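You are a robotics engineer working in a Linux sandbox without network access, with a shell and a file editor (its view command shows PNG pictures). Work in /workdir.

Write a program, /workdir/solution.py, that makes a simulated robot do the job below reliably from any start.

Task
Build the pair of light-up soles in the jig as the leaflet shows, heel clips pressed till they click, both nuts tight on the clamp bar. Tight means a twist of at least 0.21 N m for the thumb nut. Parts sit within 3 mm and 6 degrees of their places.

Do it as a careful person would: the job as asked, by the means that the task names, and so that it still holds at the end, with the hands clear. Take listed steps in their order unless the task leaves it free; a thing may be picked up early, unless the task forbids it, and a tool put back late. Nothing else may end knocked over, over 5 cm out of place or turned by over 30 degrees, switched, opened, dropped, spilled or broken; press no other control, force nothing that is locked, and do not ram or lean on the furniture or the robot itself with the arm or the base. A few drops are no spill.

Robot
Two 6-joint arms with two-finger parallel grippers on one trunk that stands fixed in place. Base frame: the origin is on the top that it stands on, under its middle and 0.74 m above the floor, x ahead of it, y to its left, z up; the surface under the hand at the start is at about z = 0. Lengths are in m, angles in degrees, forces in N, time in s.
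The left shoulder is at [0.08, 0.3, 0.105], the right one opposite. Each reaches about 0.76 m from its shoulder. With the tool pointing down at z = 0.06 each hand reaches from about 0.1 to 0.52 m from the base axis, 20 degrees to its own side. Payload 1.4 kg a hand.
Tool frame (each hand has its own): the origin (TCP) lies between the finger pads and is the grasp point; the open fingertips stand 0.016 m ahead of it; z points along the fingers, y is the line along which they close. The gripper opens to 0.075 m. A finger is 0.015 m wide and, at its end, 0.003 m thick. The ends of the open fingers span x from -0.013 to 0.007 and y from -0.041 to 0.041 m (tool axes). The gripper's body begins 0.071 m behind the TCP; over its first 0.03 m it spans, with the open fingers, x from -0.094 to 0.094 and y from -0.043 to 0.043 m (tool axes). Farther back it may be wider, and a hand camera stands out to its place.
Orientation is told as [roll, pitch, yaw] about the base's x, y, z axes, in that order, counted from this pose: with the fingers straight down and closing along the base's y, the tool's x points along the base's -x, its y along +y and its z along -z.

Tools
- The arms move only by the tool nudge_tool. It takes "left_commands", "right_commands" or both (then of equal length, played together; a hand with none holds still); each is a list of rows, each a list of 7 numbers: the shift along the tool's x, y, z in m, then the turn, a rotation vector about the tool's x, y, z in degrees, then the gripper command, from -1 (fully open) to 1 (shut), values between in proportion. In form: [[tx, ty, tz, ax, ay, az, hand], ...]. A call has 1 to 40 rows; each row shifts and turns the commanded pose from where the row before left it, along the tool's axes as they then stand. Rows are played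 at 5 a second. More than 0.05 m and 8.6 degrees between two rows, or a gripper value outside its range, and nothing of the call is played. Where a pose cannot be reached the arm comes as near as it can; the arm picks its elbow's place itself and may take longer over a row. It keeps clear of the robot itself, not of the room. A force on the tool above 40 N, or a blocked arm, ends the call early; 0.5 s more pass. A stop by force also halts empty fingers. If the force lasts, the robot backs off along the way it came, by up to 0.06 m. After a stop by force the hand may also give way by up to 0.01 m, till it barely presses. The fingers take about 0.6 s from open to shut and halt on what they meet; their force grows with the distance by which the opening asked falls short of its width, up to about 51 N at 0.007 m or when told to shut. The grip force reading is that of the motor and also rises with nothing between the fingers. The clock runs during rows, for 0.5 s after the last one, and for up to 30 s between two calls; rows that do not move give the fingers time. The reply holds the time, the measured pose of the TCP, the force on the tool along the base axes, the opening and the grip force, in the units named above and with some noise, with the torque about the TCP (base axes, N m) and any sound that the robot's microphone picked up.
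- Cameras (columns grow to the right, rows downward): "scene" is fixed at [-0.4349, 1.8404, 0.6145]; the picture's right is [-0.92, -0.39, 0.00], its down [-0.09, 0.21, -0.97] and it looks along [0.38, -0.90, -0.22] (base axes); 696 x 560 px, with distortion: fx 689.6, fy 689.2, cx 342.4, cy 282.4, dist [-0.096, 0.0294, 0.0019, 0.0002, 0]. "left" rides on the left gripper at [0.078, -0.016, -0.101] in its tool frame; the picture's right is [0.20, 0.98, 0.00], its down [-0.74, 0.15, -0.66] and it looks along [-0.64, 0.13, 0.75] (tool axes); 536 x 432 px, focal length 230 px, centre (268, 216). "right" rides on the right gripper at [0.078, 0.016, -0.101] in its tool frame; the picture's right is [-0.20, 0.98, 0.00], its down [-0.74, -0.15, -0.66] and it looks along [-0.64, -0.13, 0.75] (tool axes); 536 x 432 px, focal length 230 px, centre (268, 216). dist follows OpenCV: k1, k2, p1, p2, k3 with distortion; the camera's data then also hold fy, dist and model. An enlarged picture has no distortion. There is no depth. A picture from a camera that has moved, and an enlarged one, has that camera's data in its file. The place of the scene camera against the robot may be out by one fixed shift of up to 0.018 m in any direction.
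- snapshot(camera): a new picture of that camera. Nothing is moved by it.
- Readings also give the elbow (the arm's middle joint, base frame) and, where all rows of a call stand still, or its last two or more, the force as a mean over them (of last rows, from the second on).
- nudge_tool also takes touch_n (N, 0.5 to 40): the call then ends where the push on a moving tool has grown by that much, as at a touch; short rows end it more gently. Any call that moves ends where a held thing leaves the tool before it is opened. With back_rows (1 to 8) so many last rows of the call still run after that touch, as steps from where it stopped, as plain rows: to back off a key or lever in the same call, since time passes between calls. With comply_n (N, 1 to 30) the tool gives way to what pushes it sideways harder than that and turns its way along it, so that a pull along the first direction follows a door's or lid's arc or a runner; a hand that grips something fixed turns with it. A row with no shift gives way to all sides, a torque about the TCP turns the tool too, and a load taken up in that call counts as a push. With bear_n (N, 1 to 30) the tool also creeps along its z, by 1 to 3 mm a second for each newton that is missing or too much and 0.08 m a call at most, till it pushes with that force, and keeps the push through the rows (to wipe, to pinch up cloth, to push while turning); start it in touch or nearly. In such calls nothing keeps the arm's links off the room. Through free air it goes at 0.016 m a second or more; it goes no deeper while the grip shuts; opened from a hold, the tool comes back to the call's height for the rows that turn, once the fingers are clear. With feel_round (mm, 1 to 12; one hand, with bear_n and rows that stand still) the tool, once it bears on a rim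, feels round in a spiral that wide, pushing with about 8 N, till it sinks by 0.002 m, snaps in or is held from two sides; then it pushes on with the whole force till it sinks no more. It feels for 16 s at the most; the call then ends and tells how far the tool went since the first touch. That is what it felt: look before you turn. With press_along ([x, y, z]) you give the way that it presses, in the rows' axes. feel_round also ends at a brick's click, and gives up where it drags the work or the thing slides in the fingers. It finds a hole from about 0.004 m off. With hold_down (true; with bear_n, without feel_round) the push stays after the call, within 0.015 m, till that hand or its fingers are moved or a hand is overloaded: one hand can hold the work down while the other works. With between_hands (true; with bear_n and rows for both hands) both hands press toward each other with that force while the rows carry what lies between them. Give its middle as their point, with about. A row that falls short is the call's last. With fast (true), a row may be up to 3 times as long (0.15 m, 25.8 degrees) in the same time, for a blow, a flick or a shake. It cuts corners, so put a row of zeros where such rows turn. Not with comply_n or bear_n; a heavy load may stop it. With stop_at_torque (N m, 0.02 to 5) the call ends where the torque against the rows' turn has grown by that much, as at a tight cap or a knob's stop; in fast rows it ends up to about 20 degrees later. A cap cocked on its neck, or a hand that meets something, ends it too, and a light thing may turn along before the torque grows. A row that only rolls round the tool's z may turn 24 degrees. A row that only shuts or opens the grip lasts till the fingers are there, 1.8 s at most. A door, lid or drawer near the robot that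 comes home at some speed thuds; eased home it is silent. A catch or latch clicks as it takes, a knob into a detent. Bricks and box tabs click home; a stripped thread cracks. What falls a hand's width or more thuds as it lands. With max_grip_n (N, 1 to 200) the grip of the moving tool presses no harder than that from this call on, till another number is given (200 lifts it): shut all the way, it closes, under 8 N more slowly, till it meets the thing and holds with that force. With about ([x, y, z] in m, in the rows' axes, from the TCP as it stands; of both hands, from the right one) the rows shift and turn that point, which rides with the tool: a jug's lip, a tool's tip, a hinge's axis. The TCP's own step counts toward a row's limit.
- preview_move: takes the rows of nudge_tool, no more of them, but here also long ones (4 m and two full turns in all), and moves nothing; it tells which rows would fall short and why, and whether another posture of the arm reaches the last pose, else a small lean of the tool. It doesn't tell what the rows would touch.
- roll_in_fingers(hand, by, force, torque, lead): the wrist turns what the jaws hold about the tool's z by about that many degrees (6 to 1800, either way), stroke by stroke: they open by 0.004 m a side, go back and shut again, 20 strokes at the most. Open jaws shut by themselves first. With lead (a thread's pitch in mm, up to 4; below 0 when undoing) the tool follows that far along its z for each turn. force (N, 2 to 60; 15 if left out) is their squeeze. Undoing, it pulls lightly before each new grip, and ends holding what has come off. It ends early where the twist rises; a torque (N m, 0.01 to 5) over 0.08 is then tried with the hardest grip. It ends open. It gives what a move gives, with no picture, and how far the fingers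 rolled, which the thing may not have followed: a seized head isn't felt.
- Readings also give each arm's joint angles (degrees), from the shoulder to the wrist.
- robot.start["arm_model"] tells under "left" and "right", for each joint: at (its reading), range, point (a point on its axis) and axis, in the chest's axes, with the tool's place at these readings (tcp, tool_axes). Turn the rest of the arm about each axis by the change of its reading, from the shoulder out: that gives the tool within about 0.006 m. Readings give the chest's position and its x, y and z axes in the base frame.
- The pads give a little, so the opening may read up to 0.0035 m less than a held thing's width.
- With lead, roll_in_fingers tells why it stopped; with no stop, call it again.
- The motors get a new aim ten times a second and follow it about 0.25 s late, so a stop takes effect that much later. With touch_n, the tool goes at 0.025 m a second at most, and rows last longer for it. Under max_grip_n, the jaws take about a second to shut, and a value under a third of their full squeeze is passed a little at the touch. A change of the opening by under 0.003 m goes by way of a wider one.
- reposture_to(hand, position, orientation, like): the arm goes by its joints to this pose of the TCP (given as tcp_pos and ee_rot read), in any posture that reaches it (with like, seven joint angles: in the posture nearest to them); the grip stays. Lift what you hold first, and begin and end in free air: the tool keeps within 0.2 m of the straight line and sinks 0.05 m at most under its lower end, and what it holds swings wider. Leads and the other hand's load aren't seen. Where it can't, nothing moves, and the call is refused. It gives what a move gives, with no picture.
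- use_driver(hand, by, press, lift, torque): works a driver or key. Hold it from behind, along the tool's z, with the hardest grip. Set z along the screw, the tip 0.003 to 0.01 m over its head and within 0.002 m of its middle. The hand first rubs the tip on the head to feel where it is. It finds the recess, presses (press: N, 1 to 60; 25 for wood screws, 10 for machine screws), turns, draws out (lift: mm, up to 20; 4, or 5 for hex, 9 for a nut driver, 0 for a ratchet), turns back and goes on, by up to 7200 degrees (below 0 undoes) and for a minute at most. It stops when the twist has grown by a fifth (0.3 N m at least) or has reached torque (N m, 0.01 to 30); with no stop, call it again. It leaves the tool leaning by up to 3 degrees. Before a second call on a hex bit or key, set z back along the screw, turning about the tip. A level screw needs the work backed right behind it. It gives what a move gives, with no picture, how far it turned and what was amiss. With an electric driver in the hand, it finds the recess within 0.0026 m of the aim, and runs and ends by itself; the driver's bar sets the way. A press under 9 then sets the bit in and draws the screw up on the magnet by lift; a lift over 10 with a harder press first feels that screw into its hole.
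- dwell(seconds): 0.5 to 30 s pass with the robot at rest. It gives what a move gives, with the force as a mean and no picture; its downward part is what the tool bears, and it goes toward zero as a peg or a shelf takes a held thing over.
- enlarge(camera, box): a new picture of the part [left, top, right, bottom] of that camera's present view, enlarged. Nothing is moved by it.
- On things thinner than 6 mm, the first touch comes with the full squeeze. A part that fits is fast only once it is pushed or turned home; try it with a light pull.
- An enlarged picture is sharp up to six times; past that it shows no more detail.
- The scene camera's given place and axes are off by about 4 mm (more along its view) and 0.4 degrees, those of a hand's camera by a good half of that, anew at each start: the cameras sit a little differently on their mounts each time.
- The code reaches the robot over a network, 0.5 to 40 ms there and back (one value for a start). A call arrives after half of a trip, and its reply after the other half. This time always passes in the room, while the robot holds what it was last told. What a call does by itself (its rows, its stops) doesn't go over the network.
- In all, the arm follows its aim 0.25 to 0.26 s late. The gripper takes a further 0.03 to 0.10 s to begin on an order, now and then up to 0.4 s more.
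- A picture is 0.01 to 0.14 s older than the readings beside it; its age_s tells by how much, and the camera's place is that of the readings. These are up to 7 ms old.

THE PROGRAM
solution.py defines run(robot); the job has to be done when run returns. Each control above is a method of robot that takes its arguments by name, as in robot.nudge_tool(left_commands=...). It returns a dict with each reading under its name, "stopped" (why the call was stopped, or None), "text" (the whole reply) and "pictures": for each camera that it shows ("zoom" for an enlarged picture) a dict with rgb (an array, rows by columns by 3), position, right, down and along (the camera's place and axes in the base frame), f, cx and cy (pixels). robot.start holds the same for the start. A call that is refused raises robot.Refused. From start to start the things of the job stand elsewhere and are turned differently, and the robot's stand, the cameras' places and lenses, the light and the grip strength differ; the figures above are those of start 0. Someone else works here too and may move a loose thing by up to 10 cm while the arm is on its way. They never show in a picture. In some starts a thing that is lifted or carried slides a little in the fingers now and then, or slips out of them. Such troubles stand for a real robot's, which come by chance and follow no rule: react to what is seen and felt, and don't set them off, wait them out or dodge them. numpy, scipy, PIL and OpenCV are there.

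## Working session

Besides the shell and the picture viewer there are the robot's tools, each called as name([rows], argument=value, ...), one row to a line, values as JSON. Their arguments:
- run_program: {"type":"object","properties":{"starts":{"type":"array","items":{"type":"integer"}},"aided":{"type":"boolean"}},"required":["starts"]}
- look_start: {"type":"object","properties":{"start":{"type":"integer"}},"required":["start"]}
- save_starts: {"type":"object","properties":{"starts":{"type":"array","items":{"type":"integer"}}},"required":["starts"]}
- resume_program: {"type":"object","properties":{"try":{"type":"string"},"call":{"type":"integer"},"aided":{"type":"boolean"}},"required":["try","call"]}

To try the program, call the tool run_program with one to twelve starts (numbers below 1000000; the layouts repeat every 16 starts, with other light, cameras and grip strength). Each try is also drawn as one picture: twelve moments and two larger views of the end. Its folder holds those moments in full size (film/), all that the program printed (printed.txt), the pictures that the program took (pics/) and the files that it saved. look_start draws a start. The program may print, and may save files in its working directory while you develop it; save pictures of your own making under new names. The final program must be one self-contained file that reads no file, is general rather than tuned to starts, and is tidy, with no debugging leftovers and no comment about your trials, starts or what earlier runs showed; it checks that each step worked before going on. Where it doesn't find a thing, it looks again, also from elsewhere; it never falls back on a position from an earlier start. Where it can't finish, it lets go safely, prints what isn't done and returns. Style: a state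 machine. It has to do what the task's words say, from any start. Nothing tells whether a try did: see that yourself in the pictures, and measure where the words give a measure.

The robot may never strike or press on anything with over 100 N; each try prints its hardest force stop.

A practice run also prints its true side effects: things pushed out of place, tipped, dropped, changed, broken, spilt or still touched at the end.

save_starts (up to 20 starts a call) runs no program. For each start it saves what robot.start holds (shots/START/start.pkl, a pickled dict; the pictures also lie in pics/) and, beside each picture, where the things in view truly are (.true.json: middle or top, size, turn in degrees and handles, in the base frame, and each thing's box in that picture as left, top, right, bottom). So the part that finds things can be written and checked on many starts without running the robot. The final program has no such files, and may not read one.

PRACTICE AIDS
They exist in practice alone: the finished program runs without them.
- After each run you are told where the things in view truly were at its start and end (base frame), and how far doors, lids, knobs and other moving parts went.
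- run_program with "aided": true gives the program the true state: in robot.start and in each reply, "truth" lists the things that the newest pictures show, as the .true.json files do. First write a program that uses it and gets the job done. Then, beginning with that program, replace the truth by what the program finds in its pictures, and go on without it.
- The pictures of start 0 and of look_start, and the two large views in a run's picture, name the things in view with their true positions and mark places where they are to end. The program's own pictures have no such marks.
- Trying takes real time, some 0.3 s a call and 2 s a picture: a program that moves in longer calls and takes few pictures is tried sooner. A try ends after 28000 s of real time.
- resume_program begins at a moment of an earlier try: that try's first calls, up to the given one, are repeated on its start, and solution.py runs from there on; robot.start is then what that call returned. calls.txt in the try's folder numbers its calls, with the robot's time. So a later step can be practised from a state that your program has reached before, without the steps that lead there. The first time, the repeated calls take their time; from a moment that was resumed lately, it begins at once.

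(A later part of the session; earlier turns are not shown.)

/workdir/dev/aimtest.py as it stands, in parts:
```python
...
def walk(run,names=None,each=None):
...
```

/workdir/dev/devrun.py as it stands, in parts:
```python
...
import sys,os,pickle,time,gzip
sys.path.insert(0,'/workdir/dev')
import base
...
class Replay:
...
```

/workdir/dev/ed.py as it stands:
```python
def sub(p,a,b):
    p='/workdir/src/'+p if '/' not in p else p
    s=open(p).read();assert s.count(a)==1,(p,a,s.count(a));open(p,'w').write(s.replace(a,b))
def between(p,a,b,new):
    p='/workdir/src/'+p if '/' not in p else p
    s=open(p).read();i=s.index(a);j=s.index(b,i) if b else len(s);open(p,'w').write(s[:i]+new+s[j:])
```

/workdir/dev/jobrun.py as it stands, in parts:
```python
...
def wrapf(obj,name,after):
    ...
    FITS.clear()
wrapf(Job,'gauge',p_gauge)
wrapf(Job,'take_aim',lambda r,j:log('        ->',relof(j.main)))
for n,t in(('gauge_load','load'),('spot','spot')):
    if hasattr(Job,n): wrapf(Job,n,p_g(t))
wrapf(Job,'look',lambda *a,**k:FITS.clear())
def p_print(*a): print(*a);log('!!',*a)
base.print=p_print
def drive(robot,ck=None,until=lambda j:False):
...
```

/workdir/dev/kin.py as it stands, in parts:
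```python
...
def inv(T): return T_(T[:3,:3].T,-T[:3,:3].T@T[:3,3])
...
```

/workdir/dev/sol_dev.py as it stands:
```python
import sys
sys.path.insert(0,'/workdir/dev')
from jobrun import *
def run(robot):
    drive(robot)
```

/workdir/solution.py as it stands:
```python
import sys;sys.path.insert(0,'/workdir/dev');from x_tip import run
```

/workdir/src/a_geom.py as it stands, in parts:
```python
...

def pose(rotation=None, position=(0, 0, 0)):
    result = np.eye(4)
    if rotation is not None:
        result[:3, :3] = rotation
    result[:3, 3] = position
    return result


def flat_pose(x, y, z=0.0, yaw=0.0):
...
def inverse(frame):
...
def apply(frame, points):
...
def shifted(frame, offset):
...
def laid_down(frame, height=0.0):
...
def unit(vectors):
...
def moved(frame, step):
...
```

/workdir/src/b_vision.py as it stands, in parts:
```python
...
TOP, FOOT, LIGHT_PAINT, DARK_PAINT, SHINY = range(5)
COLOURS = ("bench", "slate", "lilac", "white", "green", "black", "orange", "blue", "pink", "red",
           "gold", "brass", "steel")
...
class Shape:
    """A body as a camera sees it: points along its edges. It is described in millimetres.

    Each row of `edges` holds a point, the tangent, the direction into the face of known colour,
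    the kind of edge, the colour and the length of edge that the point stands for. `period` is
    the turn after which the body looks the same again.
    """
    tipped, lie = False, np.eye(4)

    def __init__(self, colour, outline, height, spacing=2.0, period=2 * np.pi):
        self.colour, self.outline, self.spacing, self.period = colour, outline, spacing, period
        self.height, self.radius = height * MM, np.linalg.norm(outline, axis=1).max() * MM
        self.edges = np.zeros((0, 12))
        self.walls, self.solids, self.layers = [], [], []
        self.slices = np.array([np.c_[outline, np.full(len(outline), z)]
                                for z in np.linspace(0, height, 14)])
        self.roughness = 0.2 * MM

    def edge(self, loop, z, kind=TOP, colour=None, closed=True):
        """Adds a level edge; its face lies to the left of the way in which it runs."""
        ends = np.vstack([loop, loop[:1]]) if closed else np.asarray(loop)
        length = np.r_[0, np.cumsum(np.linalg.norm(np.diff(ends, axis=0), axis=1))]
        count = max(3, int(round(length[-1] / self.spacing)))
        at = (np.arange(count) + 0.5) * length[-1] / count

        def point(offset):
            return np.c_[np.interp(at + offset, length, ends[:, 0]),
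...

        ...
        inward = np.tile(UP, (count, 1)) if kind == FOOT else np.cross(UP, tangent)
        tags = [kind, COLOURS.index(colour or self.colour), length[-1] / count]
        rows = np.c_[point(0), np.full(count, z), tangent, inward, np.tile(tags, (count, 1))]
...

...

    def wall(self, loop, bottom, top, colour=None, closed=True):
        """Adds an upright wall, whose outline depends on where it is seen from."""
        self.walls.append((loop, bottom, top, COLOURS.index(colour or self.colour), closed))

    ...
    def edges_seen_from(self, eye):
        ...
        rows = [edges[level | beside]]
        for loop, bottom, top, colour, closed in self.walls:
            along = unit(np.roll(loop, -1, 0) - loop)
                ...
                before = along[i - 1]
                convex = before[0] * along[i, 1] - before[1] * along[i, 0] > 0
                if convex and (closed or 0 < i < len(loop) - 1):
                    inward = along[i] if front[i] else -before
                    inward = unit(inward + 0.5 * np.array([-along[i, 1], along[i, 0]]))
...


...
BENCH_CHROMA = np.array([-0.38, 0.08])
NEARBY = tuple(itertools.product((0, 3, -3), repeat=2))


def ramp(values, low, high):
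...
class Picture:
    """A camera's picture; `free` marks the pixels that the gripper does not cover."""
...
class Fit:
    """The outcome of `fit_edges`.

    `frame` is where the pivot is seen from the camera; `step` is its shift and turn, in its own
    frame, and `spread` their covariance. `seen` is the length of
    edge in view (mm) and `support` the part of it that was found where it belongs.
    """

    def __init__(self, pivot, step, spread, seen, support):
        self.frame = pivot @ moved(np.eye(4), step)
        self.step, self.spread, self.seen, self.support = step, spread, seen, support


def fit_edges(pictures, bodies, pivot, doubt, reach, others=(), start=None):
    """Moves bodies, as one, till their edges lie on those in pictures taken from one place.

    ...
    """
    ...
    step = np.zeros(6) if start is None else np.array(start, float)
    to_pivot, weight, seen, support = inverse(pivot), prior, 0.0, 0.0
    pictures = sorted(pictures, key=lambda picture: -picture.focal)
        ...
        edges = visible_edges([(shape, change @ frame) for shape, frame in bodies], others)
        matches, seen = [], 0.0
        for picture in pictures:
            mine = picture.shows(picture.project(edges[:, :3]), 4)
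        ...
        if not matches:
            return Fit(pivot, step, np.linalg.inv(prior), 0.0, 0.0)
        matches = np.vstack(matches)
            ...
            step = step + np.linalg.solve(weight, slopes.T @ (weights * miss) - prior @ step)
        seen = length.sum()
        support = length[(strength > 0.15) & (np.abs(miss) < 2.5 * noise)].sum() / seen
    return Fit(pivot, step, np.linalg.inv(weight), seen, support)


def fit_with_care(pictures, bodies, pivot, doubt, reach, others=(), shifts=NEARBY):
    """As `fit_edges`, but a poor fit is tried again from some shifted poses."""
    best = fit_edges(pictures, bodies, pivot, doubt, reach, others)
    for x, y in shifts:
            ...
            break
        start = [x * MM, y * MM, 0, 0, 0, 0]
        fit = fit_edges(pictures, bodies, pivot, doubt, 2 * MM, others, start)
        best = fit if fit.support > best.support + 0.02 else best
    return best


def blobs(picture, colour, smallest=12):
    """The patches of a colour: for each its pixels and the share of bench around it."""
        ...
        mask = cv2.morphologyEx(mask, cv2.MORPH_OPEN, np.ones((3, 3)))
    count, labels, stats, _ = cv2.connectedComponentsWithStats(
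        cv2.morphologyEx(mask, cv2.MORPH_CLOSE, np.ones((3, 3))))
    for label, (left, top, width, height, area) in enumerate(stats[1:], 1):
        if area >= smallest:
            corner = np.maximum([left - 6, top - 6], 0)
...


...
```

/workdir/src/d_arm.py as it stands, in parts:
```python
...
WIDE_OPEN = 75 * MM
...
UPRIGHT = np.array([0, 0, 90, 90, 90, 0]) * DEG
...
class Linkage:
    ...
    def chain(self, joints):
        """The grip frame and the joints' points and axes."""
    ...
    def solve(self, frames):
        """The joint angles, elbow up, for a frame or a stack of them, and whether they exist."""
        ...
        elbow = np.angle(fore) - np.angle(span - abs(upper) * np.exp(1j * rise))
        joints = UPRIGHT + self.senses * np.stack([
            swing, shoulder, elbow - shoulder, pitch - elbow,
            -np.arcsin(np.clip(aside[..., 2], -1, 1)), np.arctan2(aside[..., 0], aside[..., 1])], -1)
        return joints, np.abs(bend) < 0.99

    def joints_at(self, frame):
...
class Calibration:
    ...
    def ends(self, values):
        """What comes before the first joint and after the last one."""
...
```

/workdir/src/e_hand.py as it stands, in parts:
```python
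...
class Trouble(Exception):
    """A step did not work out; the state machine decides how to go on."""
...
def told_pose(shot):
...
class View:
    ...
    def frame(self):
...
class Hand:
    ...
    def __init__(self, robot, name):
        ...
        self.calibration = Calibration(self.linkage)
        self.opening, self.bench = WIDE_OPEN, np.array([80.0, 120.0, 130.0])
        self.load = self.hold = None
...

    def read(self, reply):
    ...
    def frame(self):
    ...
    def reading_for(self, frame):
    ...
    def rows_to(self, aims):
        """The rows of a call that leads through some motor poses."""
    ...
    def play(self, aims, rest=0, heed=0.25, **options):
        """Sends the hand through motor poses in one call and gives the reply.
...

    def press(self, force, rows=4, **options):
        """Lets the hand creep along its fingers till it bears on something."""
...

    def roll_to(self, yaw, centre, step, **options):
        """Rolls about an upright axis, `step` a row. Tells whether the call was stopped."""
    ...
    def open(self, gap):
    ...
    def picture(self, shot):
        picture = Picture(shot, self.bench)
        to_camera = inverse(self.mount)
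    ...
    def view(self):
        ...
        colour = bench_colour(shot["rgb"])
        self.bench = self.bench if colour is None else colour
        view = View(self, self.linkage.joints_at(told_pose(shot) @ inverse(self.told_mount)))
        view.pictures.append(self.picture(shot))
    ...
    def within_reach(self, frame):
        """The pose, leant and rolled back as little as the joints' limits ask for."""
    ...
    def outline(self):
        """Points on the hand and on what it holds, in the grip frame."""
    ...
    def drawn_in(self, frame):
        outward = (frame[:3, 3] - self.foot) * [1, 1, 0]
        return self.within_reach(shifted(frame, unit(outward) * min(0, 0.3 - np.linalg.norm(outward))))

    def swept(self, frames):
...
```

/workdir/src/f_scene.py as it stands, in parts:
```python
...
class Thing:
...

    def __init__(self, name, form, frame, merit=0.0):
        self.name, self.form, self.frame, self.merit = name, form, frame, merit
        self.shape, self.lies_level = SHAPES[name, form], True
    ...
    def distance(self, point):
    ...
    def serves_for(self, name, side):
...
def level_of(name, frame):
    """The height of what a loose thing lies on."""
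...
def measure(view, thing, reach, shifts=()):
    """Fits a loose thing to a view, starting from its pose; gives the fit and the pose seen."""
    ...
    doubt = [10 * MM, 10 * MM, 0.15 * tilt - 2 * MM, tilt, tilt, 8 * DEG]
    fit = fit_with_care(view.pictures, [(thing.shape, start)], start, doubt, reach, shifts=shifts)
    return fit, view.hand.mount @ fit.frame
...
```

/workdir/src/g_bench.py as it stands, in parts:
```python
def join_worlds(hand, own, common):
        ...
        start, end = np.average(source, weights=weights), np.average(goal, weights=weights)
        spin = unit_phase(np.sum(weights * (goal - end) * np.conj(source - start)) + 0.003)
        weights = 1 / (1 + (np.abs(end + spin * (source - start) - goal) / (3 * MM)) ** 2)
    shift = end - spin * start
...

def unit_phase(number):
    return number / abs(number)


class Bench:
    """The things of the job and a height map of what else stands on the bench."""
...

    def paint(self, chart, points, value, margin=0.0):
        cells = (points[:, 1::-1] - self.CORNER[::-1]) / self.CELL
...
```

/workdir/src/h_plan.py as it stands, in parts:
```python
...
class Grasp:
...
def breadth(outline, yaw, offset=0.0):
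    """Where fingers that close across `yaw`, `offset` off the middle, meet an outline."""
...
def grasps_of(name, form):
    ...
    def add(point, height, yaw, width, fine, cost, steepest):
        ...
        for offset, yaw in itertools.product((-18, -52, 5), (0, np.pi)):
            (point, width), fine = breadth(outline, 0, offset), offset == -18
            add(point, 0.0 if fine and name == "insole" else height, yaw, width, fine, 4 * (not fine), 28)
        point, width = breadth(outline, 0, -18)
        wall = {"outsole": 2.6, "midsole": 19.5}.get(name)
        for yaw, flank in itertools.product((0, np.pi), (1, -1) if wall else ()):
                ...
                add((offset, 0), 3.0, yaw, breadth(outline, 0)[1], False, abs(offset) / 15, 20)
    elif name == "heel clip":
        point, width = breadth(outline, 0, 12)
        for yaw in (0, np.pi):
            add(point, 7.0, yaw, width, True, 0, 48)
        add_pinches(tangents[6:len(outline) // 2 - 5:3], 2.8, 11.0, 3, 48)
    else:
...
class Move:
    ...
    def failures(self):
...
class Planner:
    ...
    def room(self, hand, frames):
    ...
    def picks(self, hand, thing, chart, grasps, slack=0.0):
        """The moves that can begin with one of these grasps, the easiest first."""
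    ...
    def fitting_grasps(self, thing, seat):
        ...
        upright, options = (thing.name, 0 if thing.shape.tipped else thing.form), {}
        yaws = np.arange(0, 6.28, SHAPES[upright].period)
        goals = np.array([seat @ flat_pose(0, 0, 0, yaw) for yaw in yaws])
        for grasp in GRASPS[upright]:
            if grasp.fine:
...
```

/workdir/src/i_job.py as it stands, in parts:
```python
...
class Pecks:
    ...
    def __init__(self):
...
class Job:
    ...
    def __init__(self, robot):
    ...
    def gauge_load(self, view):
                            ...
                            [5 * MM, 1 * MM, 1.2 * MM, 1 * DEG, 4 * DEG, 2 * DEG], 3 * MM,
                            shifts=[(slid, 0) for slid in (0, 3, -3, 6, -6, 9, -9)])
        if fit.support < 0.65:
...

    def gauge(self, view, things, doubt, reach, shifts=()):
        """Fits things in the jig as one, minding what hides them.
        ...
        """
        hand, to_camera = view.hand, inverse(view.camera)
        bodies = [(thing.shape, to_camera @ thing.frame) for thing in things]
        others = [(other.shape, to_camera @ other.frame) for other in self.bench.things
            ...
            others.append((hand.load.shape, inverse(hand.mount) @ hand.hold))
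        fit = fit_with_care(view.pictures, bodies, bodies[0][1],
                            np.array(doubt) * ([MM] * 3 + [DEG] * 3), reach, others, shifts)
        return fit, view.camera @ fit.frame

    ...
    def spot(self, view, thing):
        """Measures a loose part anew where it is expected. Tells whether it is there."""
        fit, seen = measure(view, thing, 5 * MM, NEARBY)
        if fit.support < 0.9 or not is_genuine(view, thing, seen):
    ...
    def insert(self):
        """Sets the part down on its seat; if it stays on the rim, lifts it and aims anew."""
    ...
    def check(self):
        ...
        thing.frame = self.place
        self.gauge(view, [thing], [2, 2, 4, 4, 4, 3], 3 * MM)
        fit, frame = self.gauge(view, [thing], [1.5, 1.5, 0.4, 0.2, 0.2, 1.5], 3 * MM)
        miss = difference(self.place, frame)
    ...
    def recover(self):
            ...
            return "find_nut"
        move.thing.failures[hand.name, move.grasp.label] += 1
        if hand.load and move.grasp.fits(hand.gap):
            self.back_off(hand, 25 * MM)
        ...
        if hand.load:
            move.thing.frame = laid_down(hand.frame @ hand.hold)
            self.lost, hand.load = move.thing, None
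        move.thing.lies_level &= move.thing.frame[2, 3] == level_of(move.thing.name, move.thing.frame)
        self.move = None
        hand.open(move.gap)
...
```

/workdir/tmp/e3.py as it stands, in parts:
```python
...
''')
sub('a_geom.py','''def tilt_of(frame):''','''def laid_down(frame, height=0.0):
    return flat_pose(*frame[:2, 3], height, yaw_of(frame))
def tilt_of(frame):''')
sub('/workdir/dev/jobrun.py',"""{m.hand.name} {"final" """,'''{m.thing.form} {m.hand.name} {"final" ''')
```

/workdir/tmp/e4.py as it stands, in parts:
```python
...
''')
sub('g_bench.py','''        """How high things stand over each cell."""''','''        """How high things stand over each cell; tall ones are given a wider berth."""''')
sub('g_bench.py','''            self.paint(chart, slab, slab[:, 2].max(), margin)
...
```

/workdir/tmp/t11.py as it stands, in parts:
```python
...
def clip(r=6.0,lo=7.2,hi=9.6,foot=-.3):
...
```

```bash
cd /workdir && cat > dev/lint.py <<'E'
import ast,glob,collections,re
src=''.join(open(f).read() for f in sorted(glob.glob('/workdir/src/[a-j]*.py')))
t=ast.parse(src)
loads=collections.Counter()
for n in ast.walk(t):
    if isinstance(n,ast.Name) and isinstance(n.ctx,ast.Load): loads[n.id]+=1
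    if isinstance(n,ast.Attribute) and isinstance(n.ctx,ast.Load): loads[n.attr]+=1
    if isinstance(n,ast.Constant) and isinstance(n.value,str): loads[n.value]+=1
for n in ast.walk(t):
    if isinstance(n,(ast.FunctionDef,ast.ClassDef)) and not loads[n.name] and not n.name.startswith('__'): print('unused def',n.name)
    if isinstance(n,ast.Attribute) and isinstance(n.ctx,ast.Store) and not loads[n.attr]: print('unused attr',n.attr)
    if isinstance(n,ast.FunctionDef):
        st={m.id for m in ast.walk(n) if isinstance(m,ast.Name) and isinstance(m.ctx,ast.Store)}|{a.arg for a in n.args.args}
        ld={m.id for m in ast.walk(n) if isinstance(m,ast.Name) and isinstance(m.ctx,ast.Load)}
        for x in st-ld-{'_','self'}: print('unused local',n.name,x)
for n in t.body:
    if isinstance(n,ast.Assign):
        for m in ast.walk(n.targets[0]):
            if isinstance(m,ast.Name) and not loads[m.id]: print('unused global',m.id)
    if isinstance(n,(ast.Import,ast.ImportFrom)):
        for a in n.names:
            if not loads[a.asname or a.name]: print('unused import',a.name)
# defaults that no call overrides
calls=collections.defaultdict(list)
for n in ast.walk(t):
    if isinstance(n,ast.Call):
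        nm=n.func.id if isinstance(n.func,ast.Name) else n.func.attr if isinstance(n.func,ast.Attribute) else None
        calls[nm].append(n)
def chk(f,name,method):
    args=f.args.args[method:];d=len(f.args.defaults)
    for i,a in enumerate(args):
        if i>=len(args)-d:
            given=[len(c.args)>i or any(k.arg==a.arg or k.arg is None for k in c.keywords) or any(isinstance(x,ast.Starred) for x in c.args) for c in calls[name]]
            if not any(given): print('never given',name,a.arg)
            elif all(given): print('always given',name,a.arg)
for n in t.body:
    if isinstance(n,ast.FunctionDef): chk(n,n.name,0)
    if isinstance(n,ast.ClassDef):
        for f in n.body:
            if isinstance(f,ast.FunctionDef): chk(f,n.name if f.name=='__init__' else f.name,1)
for f in sorted(glob.glob('/workdir/src/[a-j]*.py')):
    for i,l in enumerate(open(f),1):
        if len(l.rstrip('\n'))>100: print(f[13:],i,l.rstrip())
E
python3 dev/lint.py; grep -n 'steel\|"brass"' src/*.py
```

```text
unused local blobs count
unused def run
always given pose rotation
always given flat_pose z
never given edge colour
never given wall colour
never given wall closed
always given fit_with_care shifts
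never given blobs smallest
never given press rows
never given Thing merit
always given paint margin
never given gauge shifts
b_vision.py 210         return ramp(light, 0.72, 0.54) * ramp(blue - red - bluest, 0.04, -0.04) * ramp(red, 0.3, 0.15)
d_arm.py 67             -np.arcsin(np.clip(aside[..., 2], -1, 1)), np.arctan2(aside[..., 0], aside[..., 1])], -1)
e_hand.py 66         self.mount = self.told_mount = inverse(self.reading) @ told_pose(robot.start["pictures"][name])
e_hand.py 190         steps = [[radius * np.cos(a), radius * np.sin(a), 0, 0, 0, sway * np.sin(2 * a)] for a in angles]
e_hand.py 264         frames = [outside, frame @ flat_pose(0, 0, 45 * MM), shifted(frame, -3 * MM * frame[:3, 0]), frame]
e_hand.py 272         for rolled in (frame, frame @ flat_pose(0, 0, 0, np.clip(roll, -100 * DEG, 100 * DEG) - roll)):
e_hand.py 297         return self.within_reach(shifted(frame, unit(outward) * min(0, 0.3 - np.linalg.norm(outward))))
e_hand.py 301         joints = [self.linkage.solve(inverse(self.calibration.anchor) @ frame)[0] for frame in frames]
e_hand.py 304                 for between in np.linspace(start, end, int(np.abs(end - start).max() / (2 * DEG)) + 2)]
f_scene.py 90     fits = [fit_edges(view.pictures, [(thing.shape, start)], start, doubt, 3 * MM + thing.shape.radius / 15,
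f_scene.py 188             known = next((other for other in things if other.distance(thing.frame[:3, 3]) < near), None)
h_plan.py 49     dense = np.vstack([np.linspace(a, b, int(np.linalg.norm(b - a)) + 2) for a, b in zip(ends, ends[1:])])
h_plan.py 60     for spin, way, lean in itertools.product(np.arange(0, 6.28, shape.period), (1, -1), range(-32, 49, 8)):
h_plan.py 100             add(point, 0.0 if fine and name == "insole" else height, yaw, width, fine, 4 * (not fine), 28)
h_plan.py 211         centres = np.stack(np.meshgrid(np.arange(0.14, 0.56, 0.016), np.arange(-0.7, 0.71, 0.016)), -1)
h_plan.py 228         """The best of some moves, bound for a spot from which the main hand can take the part on."""
h_plan.py 242             reached = np.flatnonzero(self.room(move.hand, spots @ move.grasp.landing.frame) > 4 * DEG)
h_plan.py 261             moves = [move for hand in self.hands for move in self.picks(hand, thing, chart, onward)[:12]
i_job.py 84             place = (0, 0, MIDSOLE_TOP) if name == "insole" else (-66.2, -0.45 * side, MIDSOLE_TOP - 7.3)
i_job.py 164                   if other not in (*things, hand.load) and other.distance(self.bench.jig.frame[:3, 3]) < 0.25]
i_job.py 262         loose = [thing for thing in self.bench.things if thing.serves_for(name, side) and not thing.base]
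i_job.py 288         kin = [thing for thing in self.bench.things if thing.name == name and thing is not self.lost]
i_job.py 568         move.thing.lies_level &= move.thing.frame[2, 3] == level_of(move.thing.name, move.thing.frame)
src/b_vision.py:7:           "gold", "brass", "steel")
src/b_vision.py:211:    if colour == "steel":
src/b_vision.py:227:    return brass if colour == "brass" else brass * ramp(red, 0.48, 0.38) * ramp(red, -0.45, -0.3)
src/c_models.py:136:    nut = Shape("brass", rim, 16, spacing=1.0, period=10 * DEG)
```

```bash
cd /workdir && cp -r src bak/src9 && python3 - <<'E'
import sys;sys.path.insert(0,'/workdir/dev')
from ed import *
B='b_vision.py'
sub(B,'''"gold", "brass", "steel")''','''"gold", "brass")''')
sub(B,'''    if colour == "steel":
        return ramp(red, -0.3, -0.2) * ramp(red, 0.35, 0.2) * ramp(blue, -0.4, -0.2)
''','')
sub(B,'''        return ramp(light, 0.72, 0.54) * ramp(blue - red - bluest, 0.04, -0.04) * ramp(red, 0.3, 0.15)
''','''        return (ramp(light, 0.72, 0.54) * ramp(blue - red - bluest, 0.04, -0.04)
                * ramp(red, 0.3, 0.15))
''')
sub(B,'def edge(self, loop, z, kind=TOP, colour=None, closed=True):','def edge(self, loop, z, kind=TOP, closed=True):')
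sub(B,'tags = [kind, COLOURS.index(colour or self.colour), length[-1] / count]','tags = [kind, COLOURS.index(self.colour), length[-1] / count]')
sub(B,'def wall(self, loop, bottom, top, colour=None, closed=True):','def wall(self, loop, bottom, top):')
sub(B,'self.walls.append((loop, bottom, top, COLOURS.index(colour or self.colour), closed))','self.walls.append((loop, bottom, top, COLOURS.index(self.colour)))')
sub(B,'for loop, bottom, top, colour, closed in self.walls:','for loop, bottom, top, colour in self.walls:')
sub(B,'''                convex = before[0] * along[i, 1] - before[1] * along[i, 0] > 0
                if convex and (closed or 0 < i < len(loop) - 1):
''','''                is_convex = before[0] * along[i, 1] - before[1] * along[i, 0] > 0
                if is_convex:
''')
sub(B,'''    frame, and `spread` their covariance. `seen` is the length of
    edge in view (mm) and `support` the part of it that was found where it belongs.
''','''    frame, and `spread` their covariance. `support` is the share of the edges in view that was
    found where it belongs.
''')
sub(B,'def __init__(self, pivot, step, spread, seen, support):','def __init__(self, pivot, step, spread, support):')
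sub(B,'self.step, self.spread, self.seen, self.support = step, spread, seen, support','self.step, self.spread, self.support = step, spread, support')
sub(B,'to_pivot, weight, seen, support = inverse(pivot), prior, 0.0, 0.0','to_pivot, weight, support = inverse(pivot), prior, 0.0')
sub(B,'        matches, seen = [], 0.0\n','        matches = []\n')
sub(B,'return Fit(pivot, step, np.linalg.inv(prior), 0.0, 0.0)','return Fit(pivot, step, np.linalg.inv(prior), 0.0)')
sub(B,'''        seen = length.sum()
        support = length[(strength > 0.15) & (np.abs(miss) < 2.5 * noise)].sum() / seen
    return Fit(pivot, step, np.linalg.inv(weight), seen, support)''','''        support = length[(strength > 0.15) & (np.abs(miss) < 2.5 * noise)].sum() / length.sum()
    return Fit(pivot, step, np.linalg.inv(weight), support)''')
sub(B,'others=(), shifts=NEARBY):','others=(), shifts=()):')
sub(B,'NEARBY = tuple(itertools.product((0, 3, -3), repeat=2))\n','')
sub(B,'def blobs(picture, colour, smallest=12):','def blobs(picture, colour):')
sub(B,'    count, labels, stats, _ = cv2','    _, labels, stats, _ = cv2')
sub(B,'if area >= smallest:','if area >= 12:')

D='d_arm.py'
sub(D,'''        joints = UPRIGHT + self.senses * np.stack([
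            swing, shoulder, elbow - shoulder, pitch - elbow,
            -np.arcsin(np.clip(aside[..., 2], -1, 1)), np.arctan2(aside[..., 0], aside[..., 1])], -1)
        return joints, np.abs(bend) < 0.99
''','''        sway = -np.arcsin(np.clip(aside[..., 2], -1, 1))
        roll = np.arctan2(aside[..., 0], aside[..., 1])
        turns = np.stack([swing, shoulder, elbow - shoulder, pitch - elbow, sway, roll], -1)
        return UPRIGHT + self.senses * turns, np.abs(bend) < 0.99
''')
sub(D,'''        spin = unit_phase(np.sum(weights * (goal - end) * np.conj(source - start)) + 0.003)
''','''        spin = np.sum(weights * (goal - end) * np.conj(source - start)) + 0.003
        spin /= abs(spin)
''') if 'unit_phase' in open('/workdir/src/d_arm.py').read() else None
G='g_bench.py'
if 'unit_phase' in open('/workdir/src/g_bench.py').read():
    sub(G,'''        spin = unit_phase(np.sum(weights * (goal - end) * np.conj(source - start)) + 0.003)
''','''        spin = np.sum(weights * (goal - end) * np.conj(source - start)) + 0.003
        spin /= abs(spin)
''')
    sub(G,'''def unit_phase(number):
    return number / abs(number)


''','')
sub(G,'def paint(self, chart, points, value, margin=0.0):','def paint(self, chart, points, value, margin):')

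H='e_hand.py'
sub(H,'''        self.mount = self.told_mount = inverse(self.reading) @ told_pose(robot.start["pictures"][name])
''','''        self.told_mount = inverse(self.reading) @ told_pose(robot.start["pictures"][name])
        self.mount = self.told_mount
''')
sub(H,'self.opening, self.bench = WIDE_OPEN,','self.opening, self.bench_colour = WIDE_OPEN,')
sub(H,'picture = Picture(shot, self.bench)','picture = Picture(shot, self.bench_colour)')
sub(H,'''        self.bench = self.bench if colour is None else colour
''','''        if colour is not None:
            self.bench_colour = colour
''')
between(H,'    def press(self','    def roll_to','''    def press(self, force):
        """Lets the hand creep along its fingers till it bears on something."""
        for _ in range(4):
            reply = self.play([self.aim] * 4, bear_n=force)
            if reply["stopped"]:
                raise Trouble(f"the {self.name} arm was stopped: {reply['stopped']}")
            if self.force @ self.reading[:3, 2] > 0.5 * force:
                return

    def wiggle(self, radius, sway, force):
        """Bears on something and circles once, so that a part on a rim finds its way in."""
        steps = [[radius * np.cos(angle), radius * np.sin(angle), 0, 0, 0, sway * np.sin(2 * angle)]
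                 for angle in np.pi + np.arange(9) * np.pi / 4]
        self.play([moved(self.aim, step) for step in steps] + [self.aim], bear_n=force)

''')
sub(H,'''        frames = [outside, frame @ flat_pose(0, 0, 45 * MM), shifted(frame, -3 * MM * frame[:3, 0]), frame]
        rows = self.rows_to([self.reading_for(frame) for frame in frames])
''','''        way = [outside, frame @ flat_pose(0, 0, 45 * MM), frame @ flat_pose(-3 * MM, 0), frame]
        rows = self.rows_to([self.reading_for(station) for station in way])
''')
sub(H,'''        for rolled in (frame, frame @ flat_pose(0, 0, 0, np.clip(roll, -100 * DEG, 100 * DEG) - roll)):
''','''        excess = roll - np.clip(roll, -100 * DEG, 100 * DEG)
        for rolled in (frame, frame @ flat_pose(0, 0, 0, -excess)):
''')
sub(H,'''        outward = (frame[:3, 3] - self.foot) * [1, 1, 0]
        return self.within_reach(shifted(frame, unit(outward) * min(0, 0.3 - np.linalg.norm(outward))))
''','''        """The pose brought toward the arm's foot, if it is far out."""
        outward = (frame[:3, 3] - self.foot) * [1, 1, 0]
        excess = max(0, np.linalg.norm(outward) - 0.3)
        return self.within_reach(shifted(frame, -excess * unit(outward)))
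''')
between(H,'        joints = [self.linkage.solve(inverse(self.calibration.anchor) @ frame)[0] for frame in frames]',None,'''        anchor, outline, path = self.calibration.anchor, self.outline(), []
        joints = [self.linkage.solve(inverse(anchor) @ frame)[0] for frame in frames]
        for start, end in zip(joints, joints[1:]):
            path += list(np.linspace(start, end, int(np.abs(end - start).max() / (2 * DEG)) + 2))
        return np.vstack([apply(anchor @ self.linkage.chain(angles)[0], outline) for angles in path])
'''.replace('for angles in path])','\n                          for angles in path])').replace('outline) \n','outline)\n'))

F='f_scene.py'
sub(F,'def __init__(self, name, form, frame, merit=0.0):','def __init__(self, name, form, frame):')
sub(F,'self.name, self.form, self.frame, self.merit = name, form, frame, merit','self.name, self.form, self.frame, self.merit = name, form, frame, 0.0')
sub(F,'''    fits = [fit_edges(view.pictures, [(thing.shape, start)], start, doubt, 3 * MM + thing.shape.radius / 15,
''','''    reach = 3 * MM + thing.shape.radius / 15
    fits = [fit_edges(view.pictures, [(thing.shape, start)], start, doubt, reach,
''')
sub(F,'''            known = next((other for other in things if other.distance(thing.frame[:3, 3]) < near), None)
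''','''            known = next((other for other in things
                          if other.distance(thing.frame[:3, 3]) < near), None)
''')

P='h_plan.py'
sub(P,'''    dense = np.vstack([np.linspace(a, b, int(np.linalg.norm(b - a)) + 2) for a, b in zip(ends, ends[1:])])
''','''    dense = np.vstack([np.linspace(start, end, int(np.linalg.norm(end - start)) + 2)
                       for start, end in zip(ends, ends[1:])])
''')
sub(P,'''    for spin, way, lean in itertools.product(np.arange(0, 6.28, shape.period), (1, -1), range(-32, 49, 8)):
''','''    for spin, way, lean in itertools.product(shape.spins, (1, -1), range(-32, 49, 8)):
''')
sub(P,'''        yaws = np.arange(0, 6.28, SHAPES[upright].period)
        goals = np.array([seat @ flat_pose(0, 0, 0, yaw) for yaw in yaws])
''','''        goals = np.array([seat @ flat_pose(0, 0, 0, yaw) for yaw in SHAPES[upright].spins])
''')
sub(B,'''    the kind of edge, the colour and the length of edge that the point stands for. `period` is
    the turn after which the body looks the same again.
''','''    the kind of edge, the colour and the length of edge that the point stands for. `period` is
    the turn after which the body looks the same again, and `spins` are its multiples.
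''')
sub(B,'''        self.roughness = 0.2 * MM

''','''        self.spins, self.roughness = np.arange(0, 359 * DEG, period), 0.2 * MM

''')
sub(P,'''            (point, width), fine = breadth(outline, 0, offset), offset == -18
            add(point, 0.0 if fine and name == "insole" else height, yaw, width, fine, 4 * (not fine), 28)
''','''            (point, width), fine = breadth(outline, 0, offset), offset == -18
            depth = 0.0 if fine and name == "insole" else height
            add(point, depth, yaw, width, fine, 4 * (not fine), 28)
''')
sub(P,'''        centres = np.stack(np.meshgrid(np.arange(0.14, 0.56, 0.016), np.arange(-0.7, 0.71, 0.016)), -1)
''','''        ahead, aside = np.arange(0.14, 0.56, 0.016), np.arange(-0.7, 0.71, 0.016)
        centres = np.stack(np.meshgrid(ahead, aside), -1)
''')
sub(P,'"""The best of some moves, bound for a spot from which the main hand can take the part on."""','"""The best of some moves, bound for a spot where the main hand can take the part on."""')
sub(P,'''            reached = np.flatnonzero(self.room(move.hand, spots @ move.grasp.landing.frame) > 4 * DEG)
''','''            landings = spots @ move.grasp.landing.frame
            reached = np.flatnonzero(self.room(move.hand, landings) > 4 * DEG)
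''')
sub(P,'''            moves = [move for hand in self.hands for move in self.picks(hand, thing, chart, onward)[:12]
                     if move.failures < 2]
''','''            moves = [move for hand in self.hands
                     for move in self.picks(hand, thing, chart, onward)[:12] if move.failures < 2]
''')

J='i_job.py'
sub(J,'''        else:
            place = (0, 0, MIDSOLE_TOP) if name == "insole" else (-66.2, -0.45 * side, MIDSOLE_TOP - 7.3)
''','''        elif name == "heel clip":
            place = (-66.2, -0.45 * side, MIDSOLE_TOP - 7.3)
        else:
            place = (0, 0, MIDSOLE_TOP)
''')
sub(J,'def gauge(self, view, things, doubt, reach, shifts=()):','def gauge(self, view, things, doubt, reach):')
sub(J,'''        hand, to_camera = view.hand, inverse(view.camera)
        bodies =''','''        hand, to_camera, middle = view.hand, inverse(view.camera), self.bench.jig.frame[:3, 3]
        bodies =''')
sub(J,'other.distance(self.bench.jig.frame[:3, 3]) < 0.25]','other.distance(middle) < 0.25]')
sub(J,'''        fit = fit_with_care(view.pictures, bodies, bodies[0][1],
                            np.array(doubt) * ([MM] * 3 + [DEG] * 3), reach, others, shifts)
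''','''        fit = fit_edges(view.pictures, bodies, bodies[0][1],
                        np.array(doubt) * ([MM] * 3 + [DEG] * 3), reach, others)
''')
sub(J,'''        loose = [thing for thing in self.bench.things if thing.serves_for(name, side) and not thing.base]
''','''        loose = [thing for thing in self.bench.things
                 if thing.serves_for(name, side) and not thing.base]
''')
sub(J,'''        kin = [thing for thing in self.bench.things if thing.name == name and thing is not self.lost]
''','''        kin = [thing for thing in self.bench.things if thing.name == name and thing != self.lost]
''')
sub(J,'''        move.thing.failures[hand.name, move.grasp.label] += 1
        if hand.load and move.grasp.fits(hand.gap):''','''        thing = move.thing
        thing.failures[hand.name, move.grasp.label] += 1
        if hand.load and move.grasp.fits(hand.gap):''')
sub(J,'''            move.thing.frame = laid_down(hand.frame @ hand.hold)
            self.lost, hand.load = move.thing, None
        move.thing.lies_level &= move.thing.frame[2, 3] == level_of(move.thing.name, move.thing.frame)
''','''            thing.frame = laid_down(hand.frame @ hand.hold)
            self.lost, hand.load = thing, None
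        thing.lies_level &= thing.frame[2, 3] == level_of(thing.name, thing.frame)
''')
sub(J,'        self.gauge(view, [thing], [2, 2, 4, 4, 4, 3], 3 * MM)\n','')
sub(J,'fit, seen = measure(view, thing, 5 * MM, NEARBY)','fit, seen = measure(view, thing, 5 * MM, itertools.product((0, 3, -3), repeat=2))')
sub(B,'def fit_with_care(pictures, bodies, pivot, doubt, reach, others=(), shifts=()):','def fit_with_care(pictures, bodies, pivot, doubt, reach, shifts):')
sub(B,'best = fit_edges(pictures, bodies, pivot, doubt, reach, others)','best = fit_edges(pictures, bodies, pivot, doubt, reach)')
sub(B,'''        start = [x * MM, y * MM, 0, 0, 0, 0]
        fit = fit_edges(pictures, bodies, pivot, doubt, 2 * MM, others, start)
''','''        fit = fit_edges(pictures, bodies, pivot, doubt, 2 * MM, start=[x * MM, y * MM, 0, 0, 0, 0])
''')
sub(F,'doubt, reach, shifts=shifts)','doubt, reach, shifts)')
sub(J,'shifts=[(slid, 0)','[(slid, 0)')
E
python3 dev/lint.py; grep -n 'seen' dev/jobrun.py dev/base.py dev/devrun.py | cut -c1-160; grep -n 'class Replay' -A22 dev/devrun.py; tail -12 src/e_hand.py
```

```text
unused def run
always given pose rotation
dev/jobrun.py:31:            if VERB[0]: log(f'   [{j.robot.n}] {tag} n={len(FITS)} sup {b.support:.2f} seen {b.seen:.0f} step',d6(b.step),(relof(view.hand) if 
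dev/jobrun.py:37:    thing=things[0];b=r[0];LAST[0]=b.all;log(f'   [{j.robot.n}] gauge {thing.name} z{doubt[2]} sup {b.support:.2f} seen {b.seen:.0f} step',d6(b
40:class Replay:
41-    class Refused(Exception): pass
42-    def __init__(s,run,n=None,stop=10**9):
43-        s.tr=trace(run);s.n=min(s.tr) if n is None else n;s.start=_unpack(s.tr[s.n][2]);s.stop=stop
44-    def __getattr__(s,k):
45-        if k.startswith('__'): raise AttributeError(k)
46-        def call(**kw):
47-            s.n+=1
48-            if s.n not in s.tr or s.tr[s.n][0]!=k or s.n>s.stop: raise EndOfTrace(f'{s.n} wanted {k}')
49-            return _unpack(s.tr[s.n][2])
50-        return call
51-def save(robot,obj,name):
52-    class P(pickle.Pickler):
53-        def persistent_id(s,o):
54-            if o is robot: return 'robot'
55-            if isinstance(o,Shape):
56-                for k,v in SHAPES.items():
57-                    if v is o: return k
58-            if isinstance(o,np.ndarray) and o.ndim==3 and o.shape[2]==3 and o.shape[0]>300: return 'none'
59-    with gzip.open(f'ck_{name}.pkl','wb',1) as f:
60-        pickle.dump(robot.n,f);P(f).dump(obj)
61-
62-def restore(robot,path):
        outward = (frame[:3, 3] - self.foot) * [1, 1, 0]
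        excess = max(0, np.linalg.norm(outward) - 0.3)
        return self.within_reach(shifted(frame, -excess * unit(outward)))

    def swept(self, frames):
        """Points that hand and load pass on the way through some poses."""
        anchor, outline, path = self.calibration.anchor, self.outline(), []
        joints = [self.linkage.solve(inverse(anchor) @ frame)[0] for frame in frames]
        for start, end in zip(joints, joints[1:]):
            path += list(np.linspace(start, end, int(np.abs(end - start).max() / (2 * DEG)) + 2))
        return np.vstack([apply(anchor @ self.linkage.chain(angles)[0], outline)
                          for angles in path])
```

```bash
cd /workdir && python3 - <<'E'
import sys;sys.path.insert(0,'/workdir/dev')
from ed import *
sub('a_geom.py','def pose(rotation=None, position=(0, 0, 0)):','def pose(rotation, position=(0, 0, 0)):')
p='/workdir/dev/jobrun.py';s=open(p).read()
s=s.replace('seen {b.seen:.0f}','seen 0')
s=s.replace("wrapf(Job,'gauge',p_gauge)\n","""wrapf(Job,'gauge',p_gauge)
_g=Job.gauge
def _gauge(j,view,things,doubt,reach):
    if j.state=='check' and things[0] is j.move.thing: _g(j,view,things,[2,2,4,4,4,3],reach)
    return _g(j,view,things,doubt,reach)
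Job.gauge=_gauge
""")
open(p,'w').write(s)
E
sed -n 1,39p dev/devrun.py; cat > dev/t_same.py <<'E'
"""replays a whole run and compares the calls"""
import sys;sys.path.insert(0,'/workdir/dev')
from jobrun import *
import devrun
class Cmp(Replay):
    worst=0
    def __getattr__(s,k):
        if k.startswith('__'): raise AttributeError(k)
        f=Replay.__getattr__(s,k)
        def call(**kw):
            r=f(**kw);old=s.tr[s.n][1]
            if set(old)!=set(kw): print('keys',s.n,list(old),list(kw))
            for a in kw:
                if a in old and not isinstance(kw[a],str):
                    x,y=np.array(kw[a],float),np.array(old[a],float)
                    if x.shape!=y.shape: print('shape',s.n,k,a,x.shape,y.shape)
                    else:
                        d=np.abs(x-y).max()
                        if d>max(2*Cmp.worst,1e-6): print('diff',s.n,k,a,d)
                        Cmp.worst=max(Cmp.worst,d)
            return r
        return call
os.makedirs('/workdir/tmp/off',exist_ok=True);os.chdir('/workdir/tmp/off');os.system('rm -f *')
try: j=drive(Cmp(sys.argv[1]));print('end',j.state,j.step,Cmp.worst)
except EndOfTrace as e: print('end of trace',e)
E
```

```text
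"""dev harness: counts calls, logs to file, checkpoints"""
import sys,os,pickle,time,gzip
sys.path.insert(0,'/workdir/dev')
import base
from base import *
LOG=None
def log(*a):
    global LOG
    if LOG is None: LOG=open('log.txt','a',buffering=1)
    print(*a,file=LOG)
def _pack(r):
    r=dict(r)
    if r.get('pictures'): r['pictures']={k:dict(v,rgb=cv2.imencode('.png',np.asarray(v['rgb'],'u1'),[cv2.IMWRITE_PNG_COMPRESSION,1])[1]) for k,v in r['pictures'].items()}
    return r
def _unpack(r):
    r=dict(r)
    if r.get('pictures'): r['pictures']={k:dict(v,rgb=cv2.imdecode(v['rgb'],1)) for k,v in r['pictures'].items()}
    return r
class Counting:
    def __init__(s,robot,n=0):
        s.r=robot;s.n=n;s.start=robot.start;s.truth=None;s.Refused=robot.Refused;s.t=0
        s.f=None if isinstance(robot,Replay) else open('trace.pkl','wb')
        if s.f: pickle.dump((n,'start',{},_pack(robot.start)),s.f)
    def __getattr__(s,k):
        f=getattr(s.r,k)
        def call(**kw):
            r=f(**kw);s.n+=1;s.t=r.get('time_s',s.t)
            if s.f: pickle.dump((s.n,k,kw,_pack(r)),s.f);s.f.flush()
            if r.get('truth') is not None: s.truth=r['truth']
            return r
        return call
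def trace(run):
    out={}
    with open(f'/workdir/runs/{run}/trace.pkl','rb') as f:
        while True:
            try: e=pickle.load(f)
            except Exception: return out
            out[e[0]]=e[1:]
class EndOfTrace(BaseException): pass
```

```bash
cd /workdir && (time python3 dev/t_same.py 037_start102) 2>&1 | tail -20; df -h /workdir | tail -1
```

```text
fit: the left arm was stopped: stopped in row 9 (left hand): the held thing left the tool; the commanded pose is now the measured one
Both soles are built and clamped.
end None None 0

real	3m0.419s
user	2m51.006s
sys	0m1.449s
/dev/vda        252G   16G   66G  19% /
```

```bash
cd /workdir && cat dev/leaf.py | head -30; ls tmp | grep -i leaf; ls pics | head; cp dev/sol_dev.py solution.py
```

```text
from base import *
out,starts=pickle.load(open('/workdir/tmp/kin0.pkl','rb'))
C={o['i']:inverse(o['T']) for o in out if o['run']=='005_start4'}
def ray(i,u,v): return C[i][:3,3],C[i][:3,:3]@unit(np.array([(u/1.2-268)/230,(v/1.2-216)/230,1]))
def tri(obs):
    A=np.zeros((3,3));b=np.zeros(3)
    for o in obs:
        c,d=ray(*o);P=np.eye(3)-np.outer(d,d);A+=P;b+=P@c
    return np.linalg.solve(A,b)
a=tri([(28,555,170),(22,449,182),(10,342,298),(5,549,348)]);b=tri([(28,289,300),(23,302,292),(5,286,289),(10,162,176),(3,190,228)]);print(a,b)
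ns=[np.cross(ray(*p)[1],ray(*q)[1]) for p,q in(((28,555,170),(28,641,338)),((22,449,182),(22,526,300)),((5,549,348),(5,533,515)),((10,342,298),(10,255,400)))]
print(np.linalg.svd(unit(np.array(ns)))[2][-1])
print(tri([(28,585,252),(22,471,226)]),tri([(28,637,335),(22,499,287)]),tri([(22,398,402),(23,540,477)]))
print(tri([(28,336,312),(22,290,313),(23,368,305),(5,325,316),(10,187,215)]))
```

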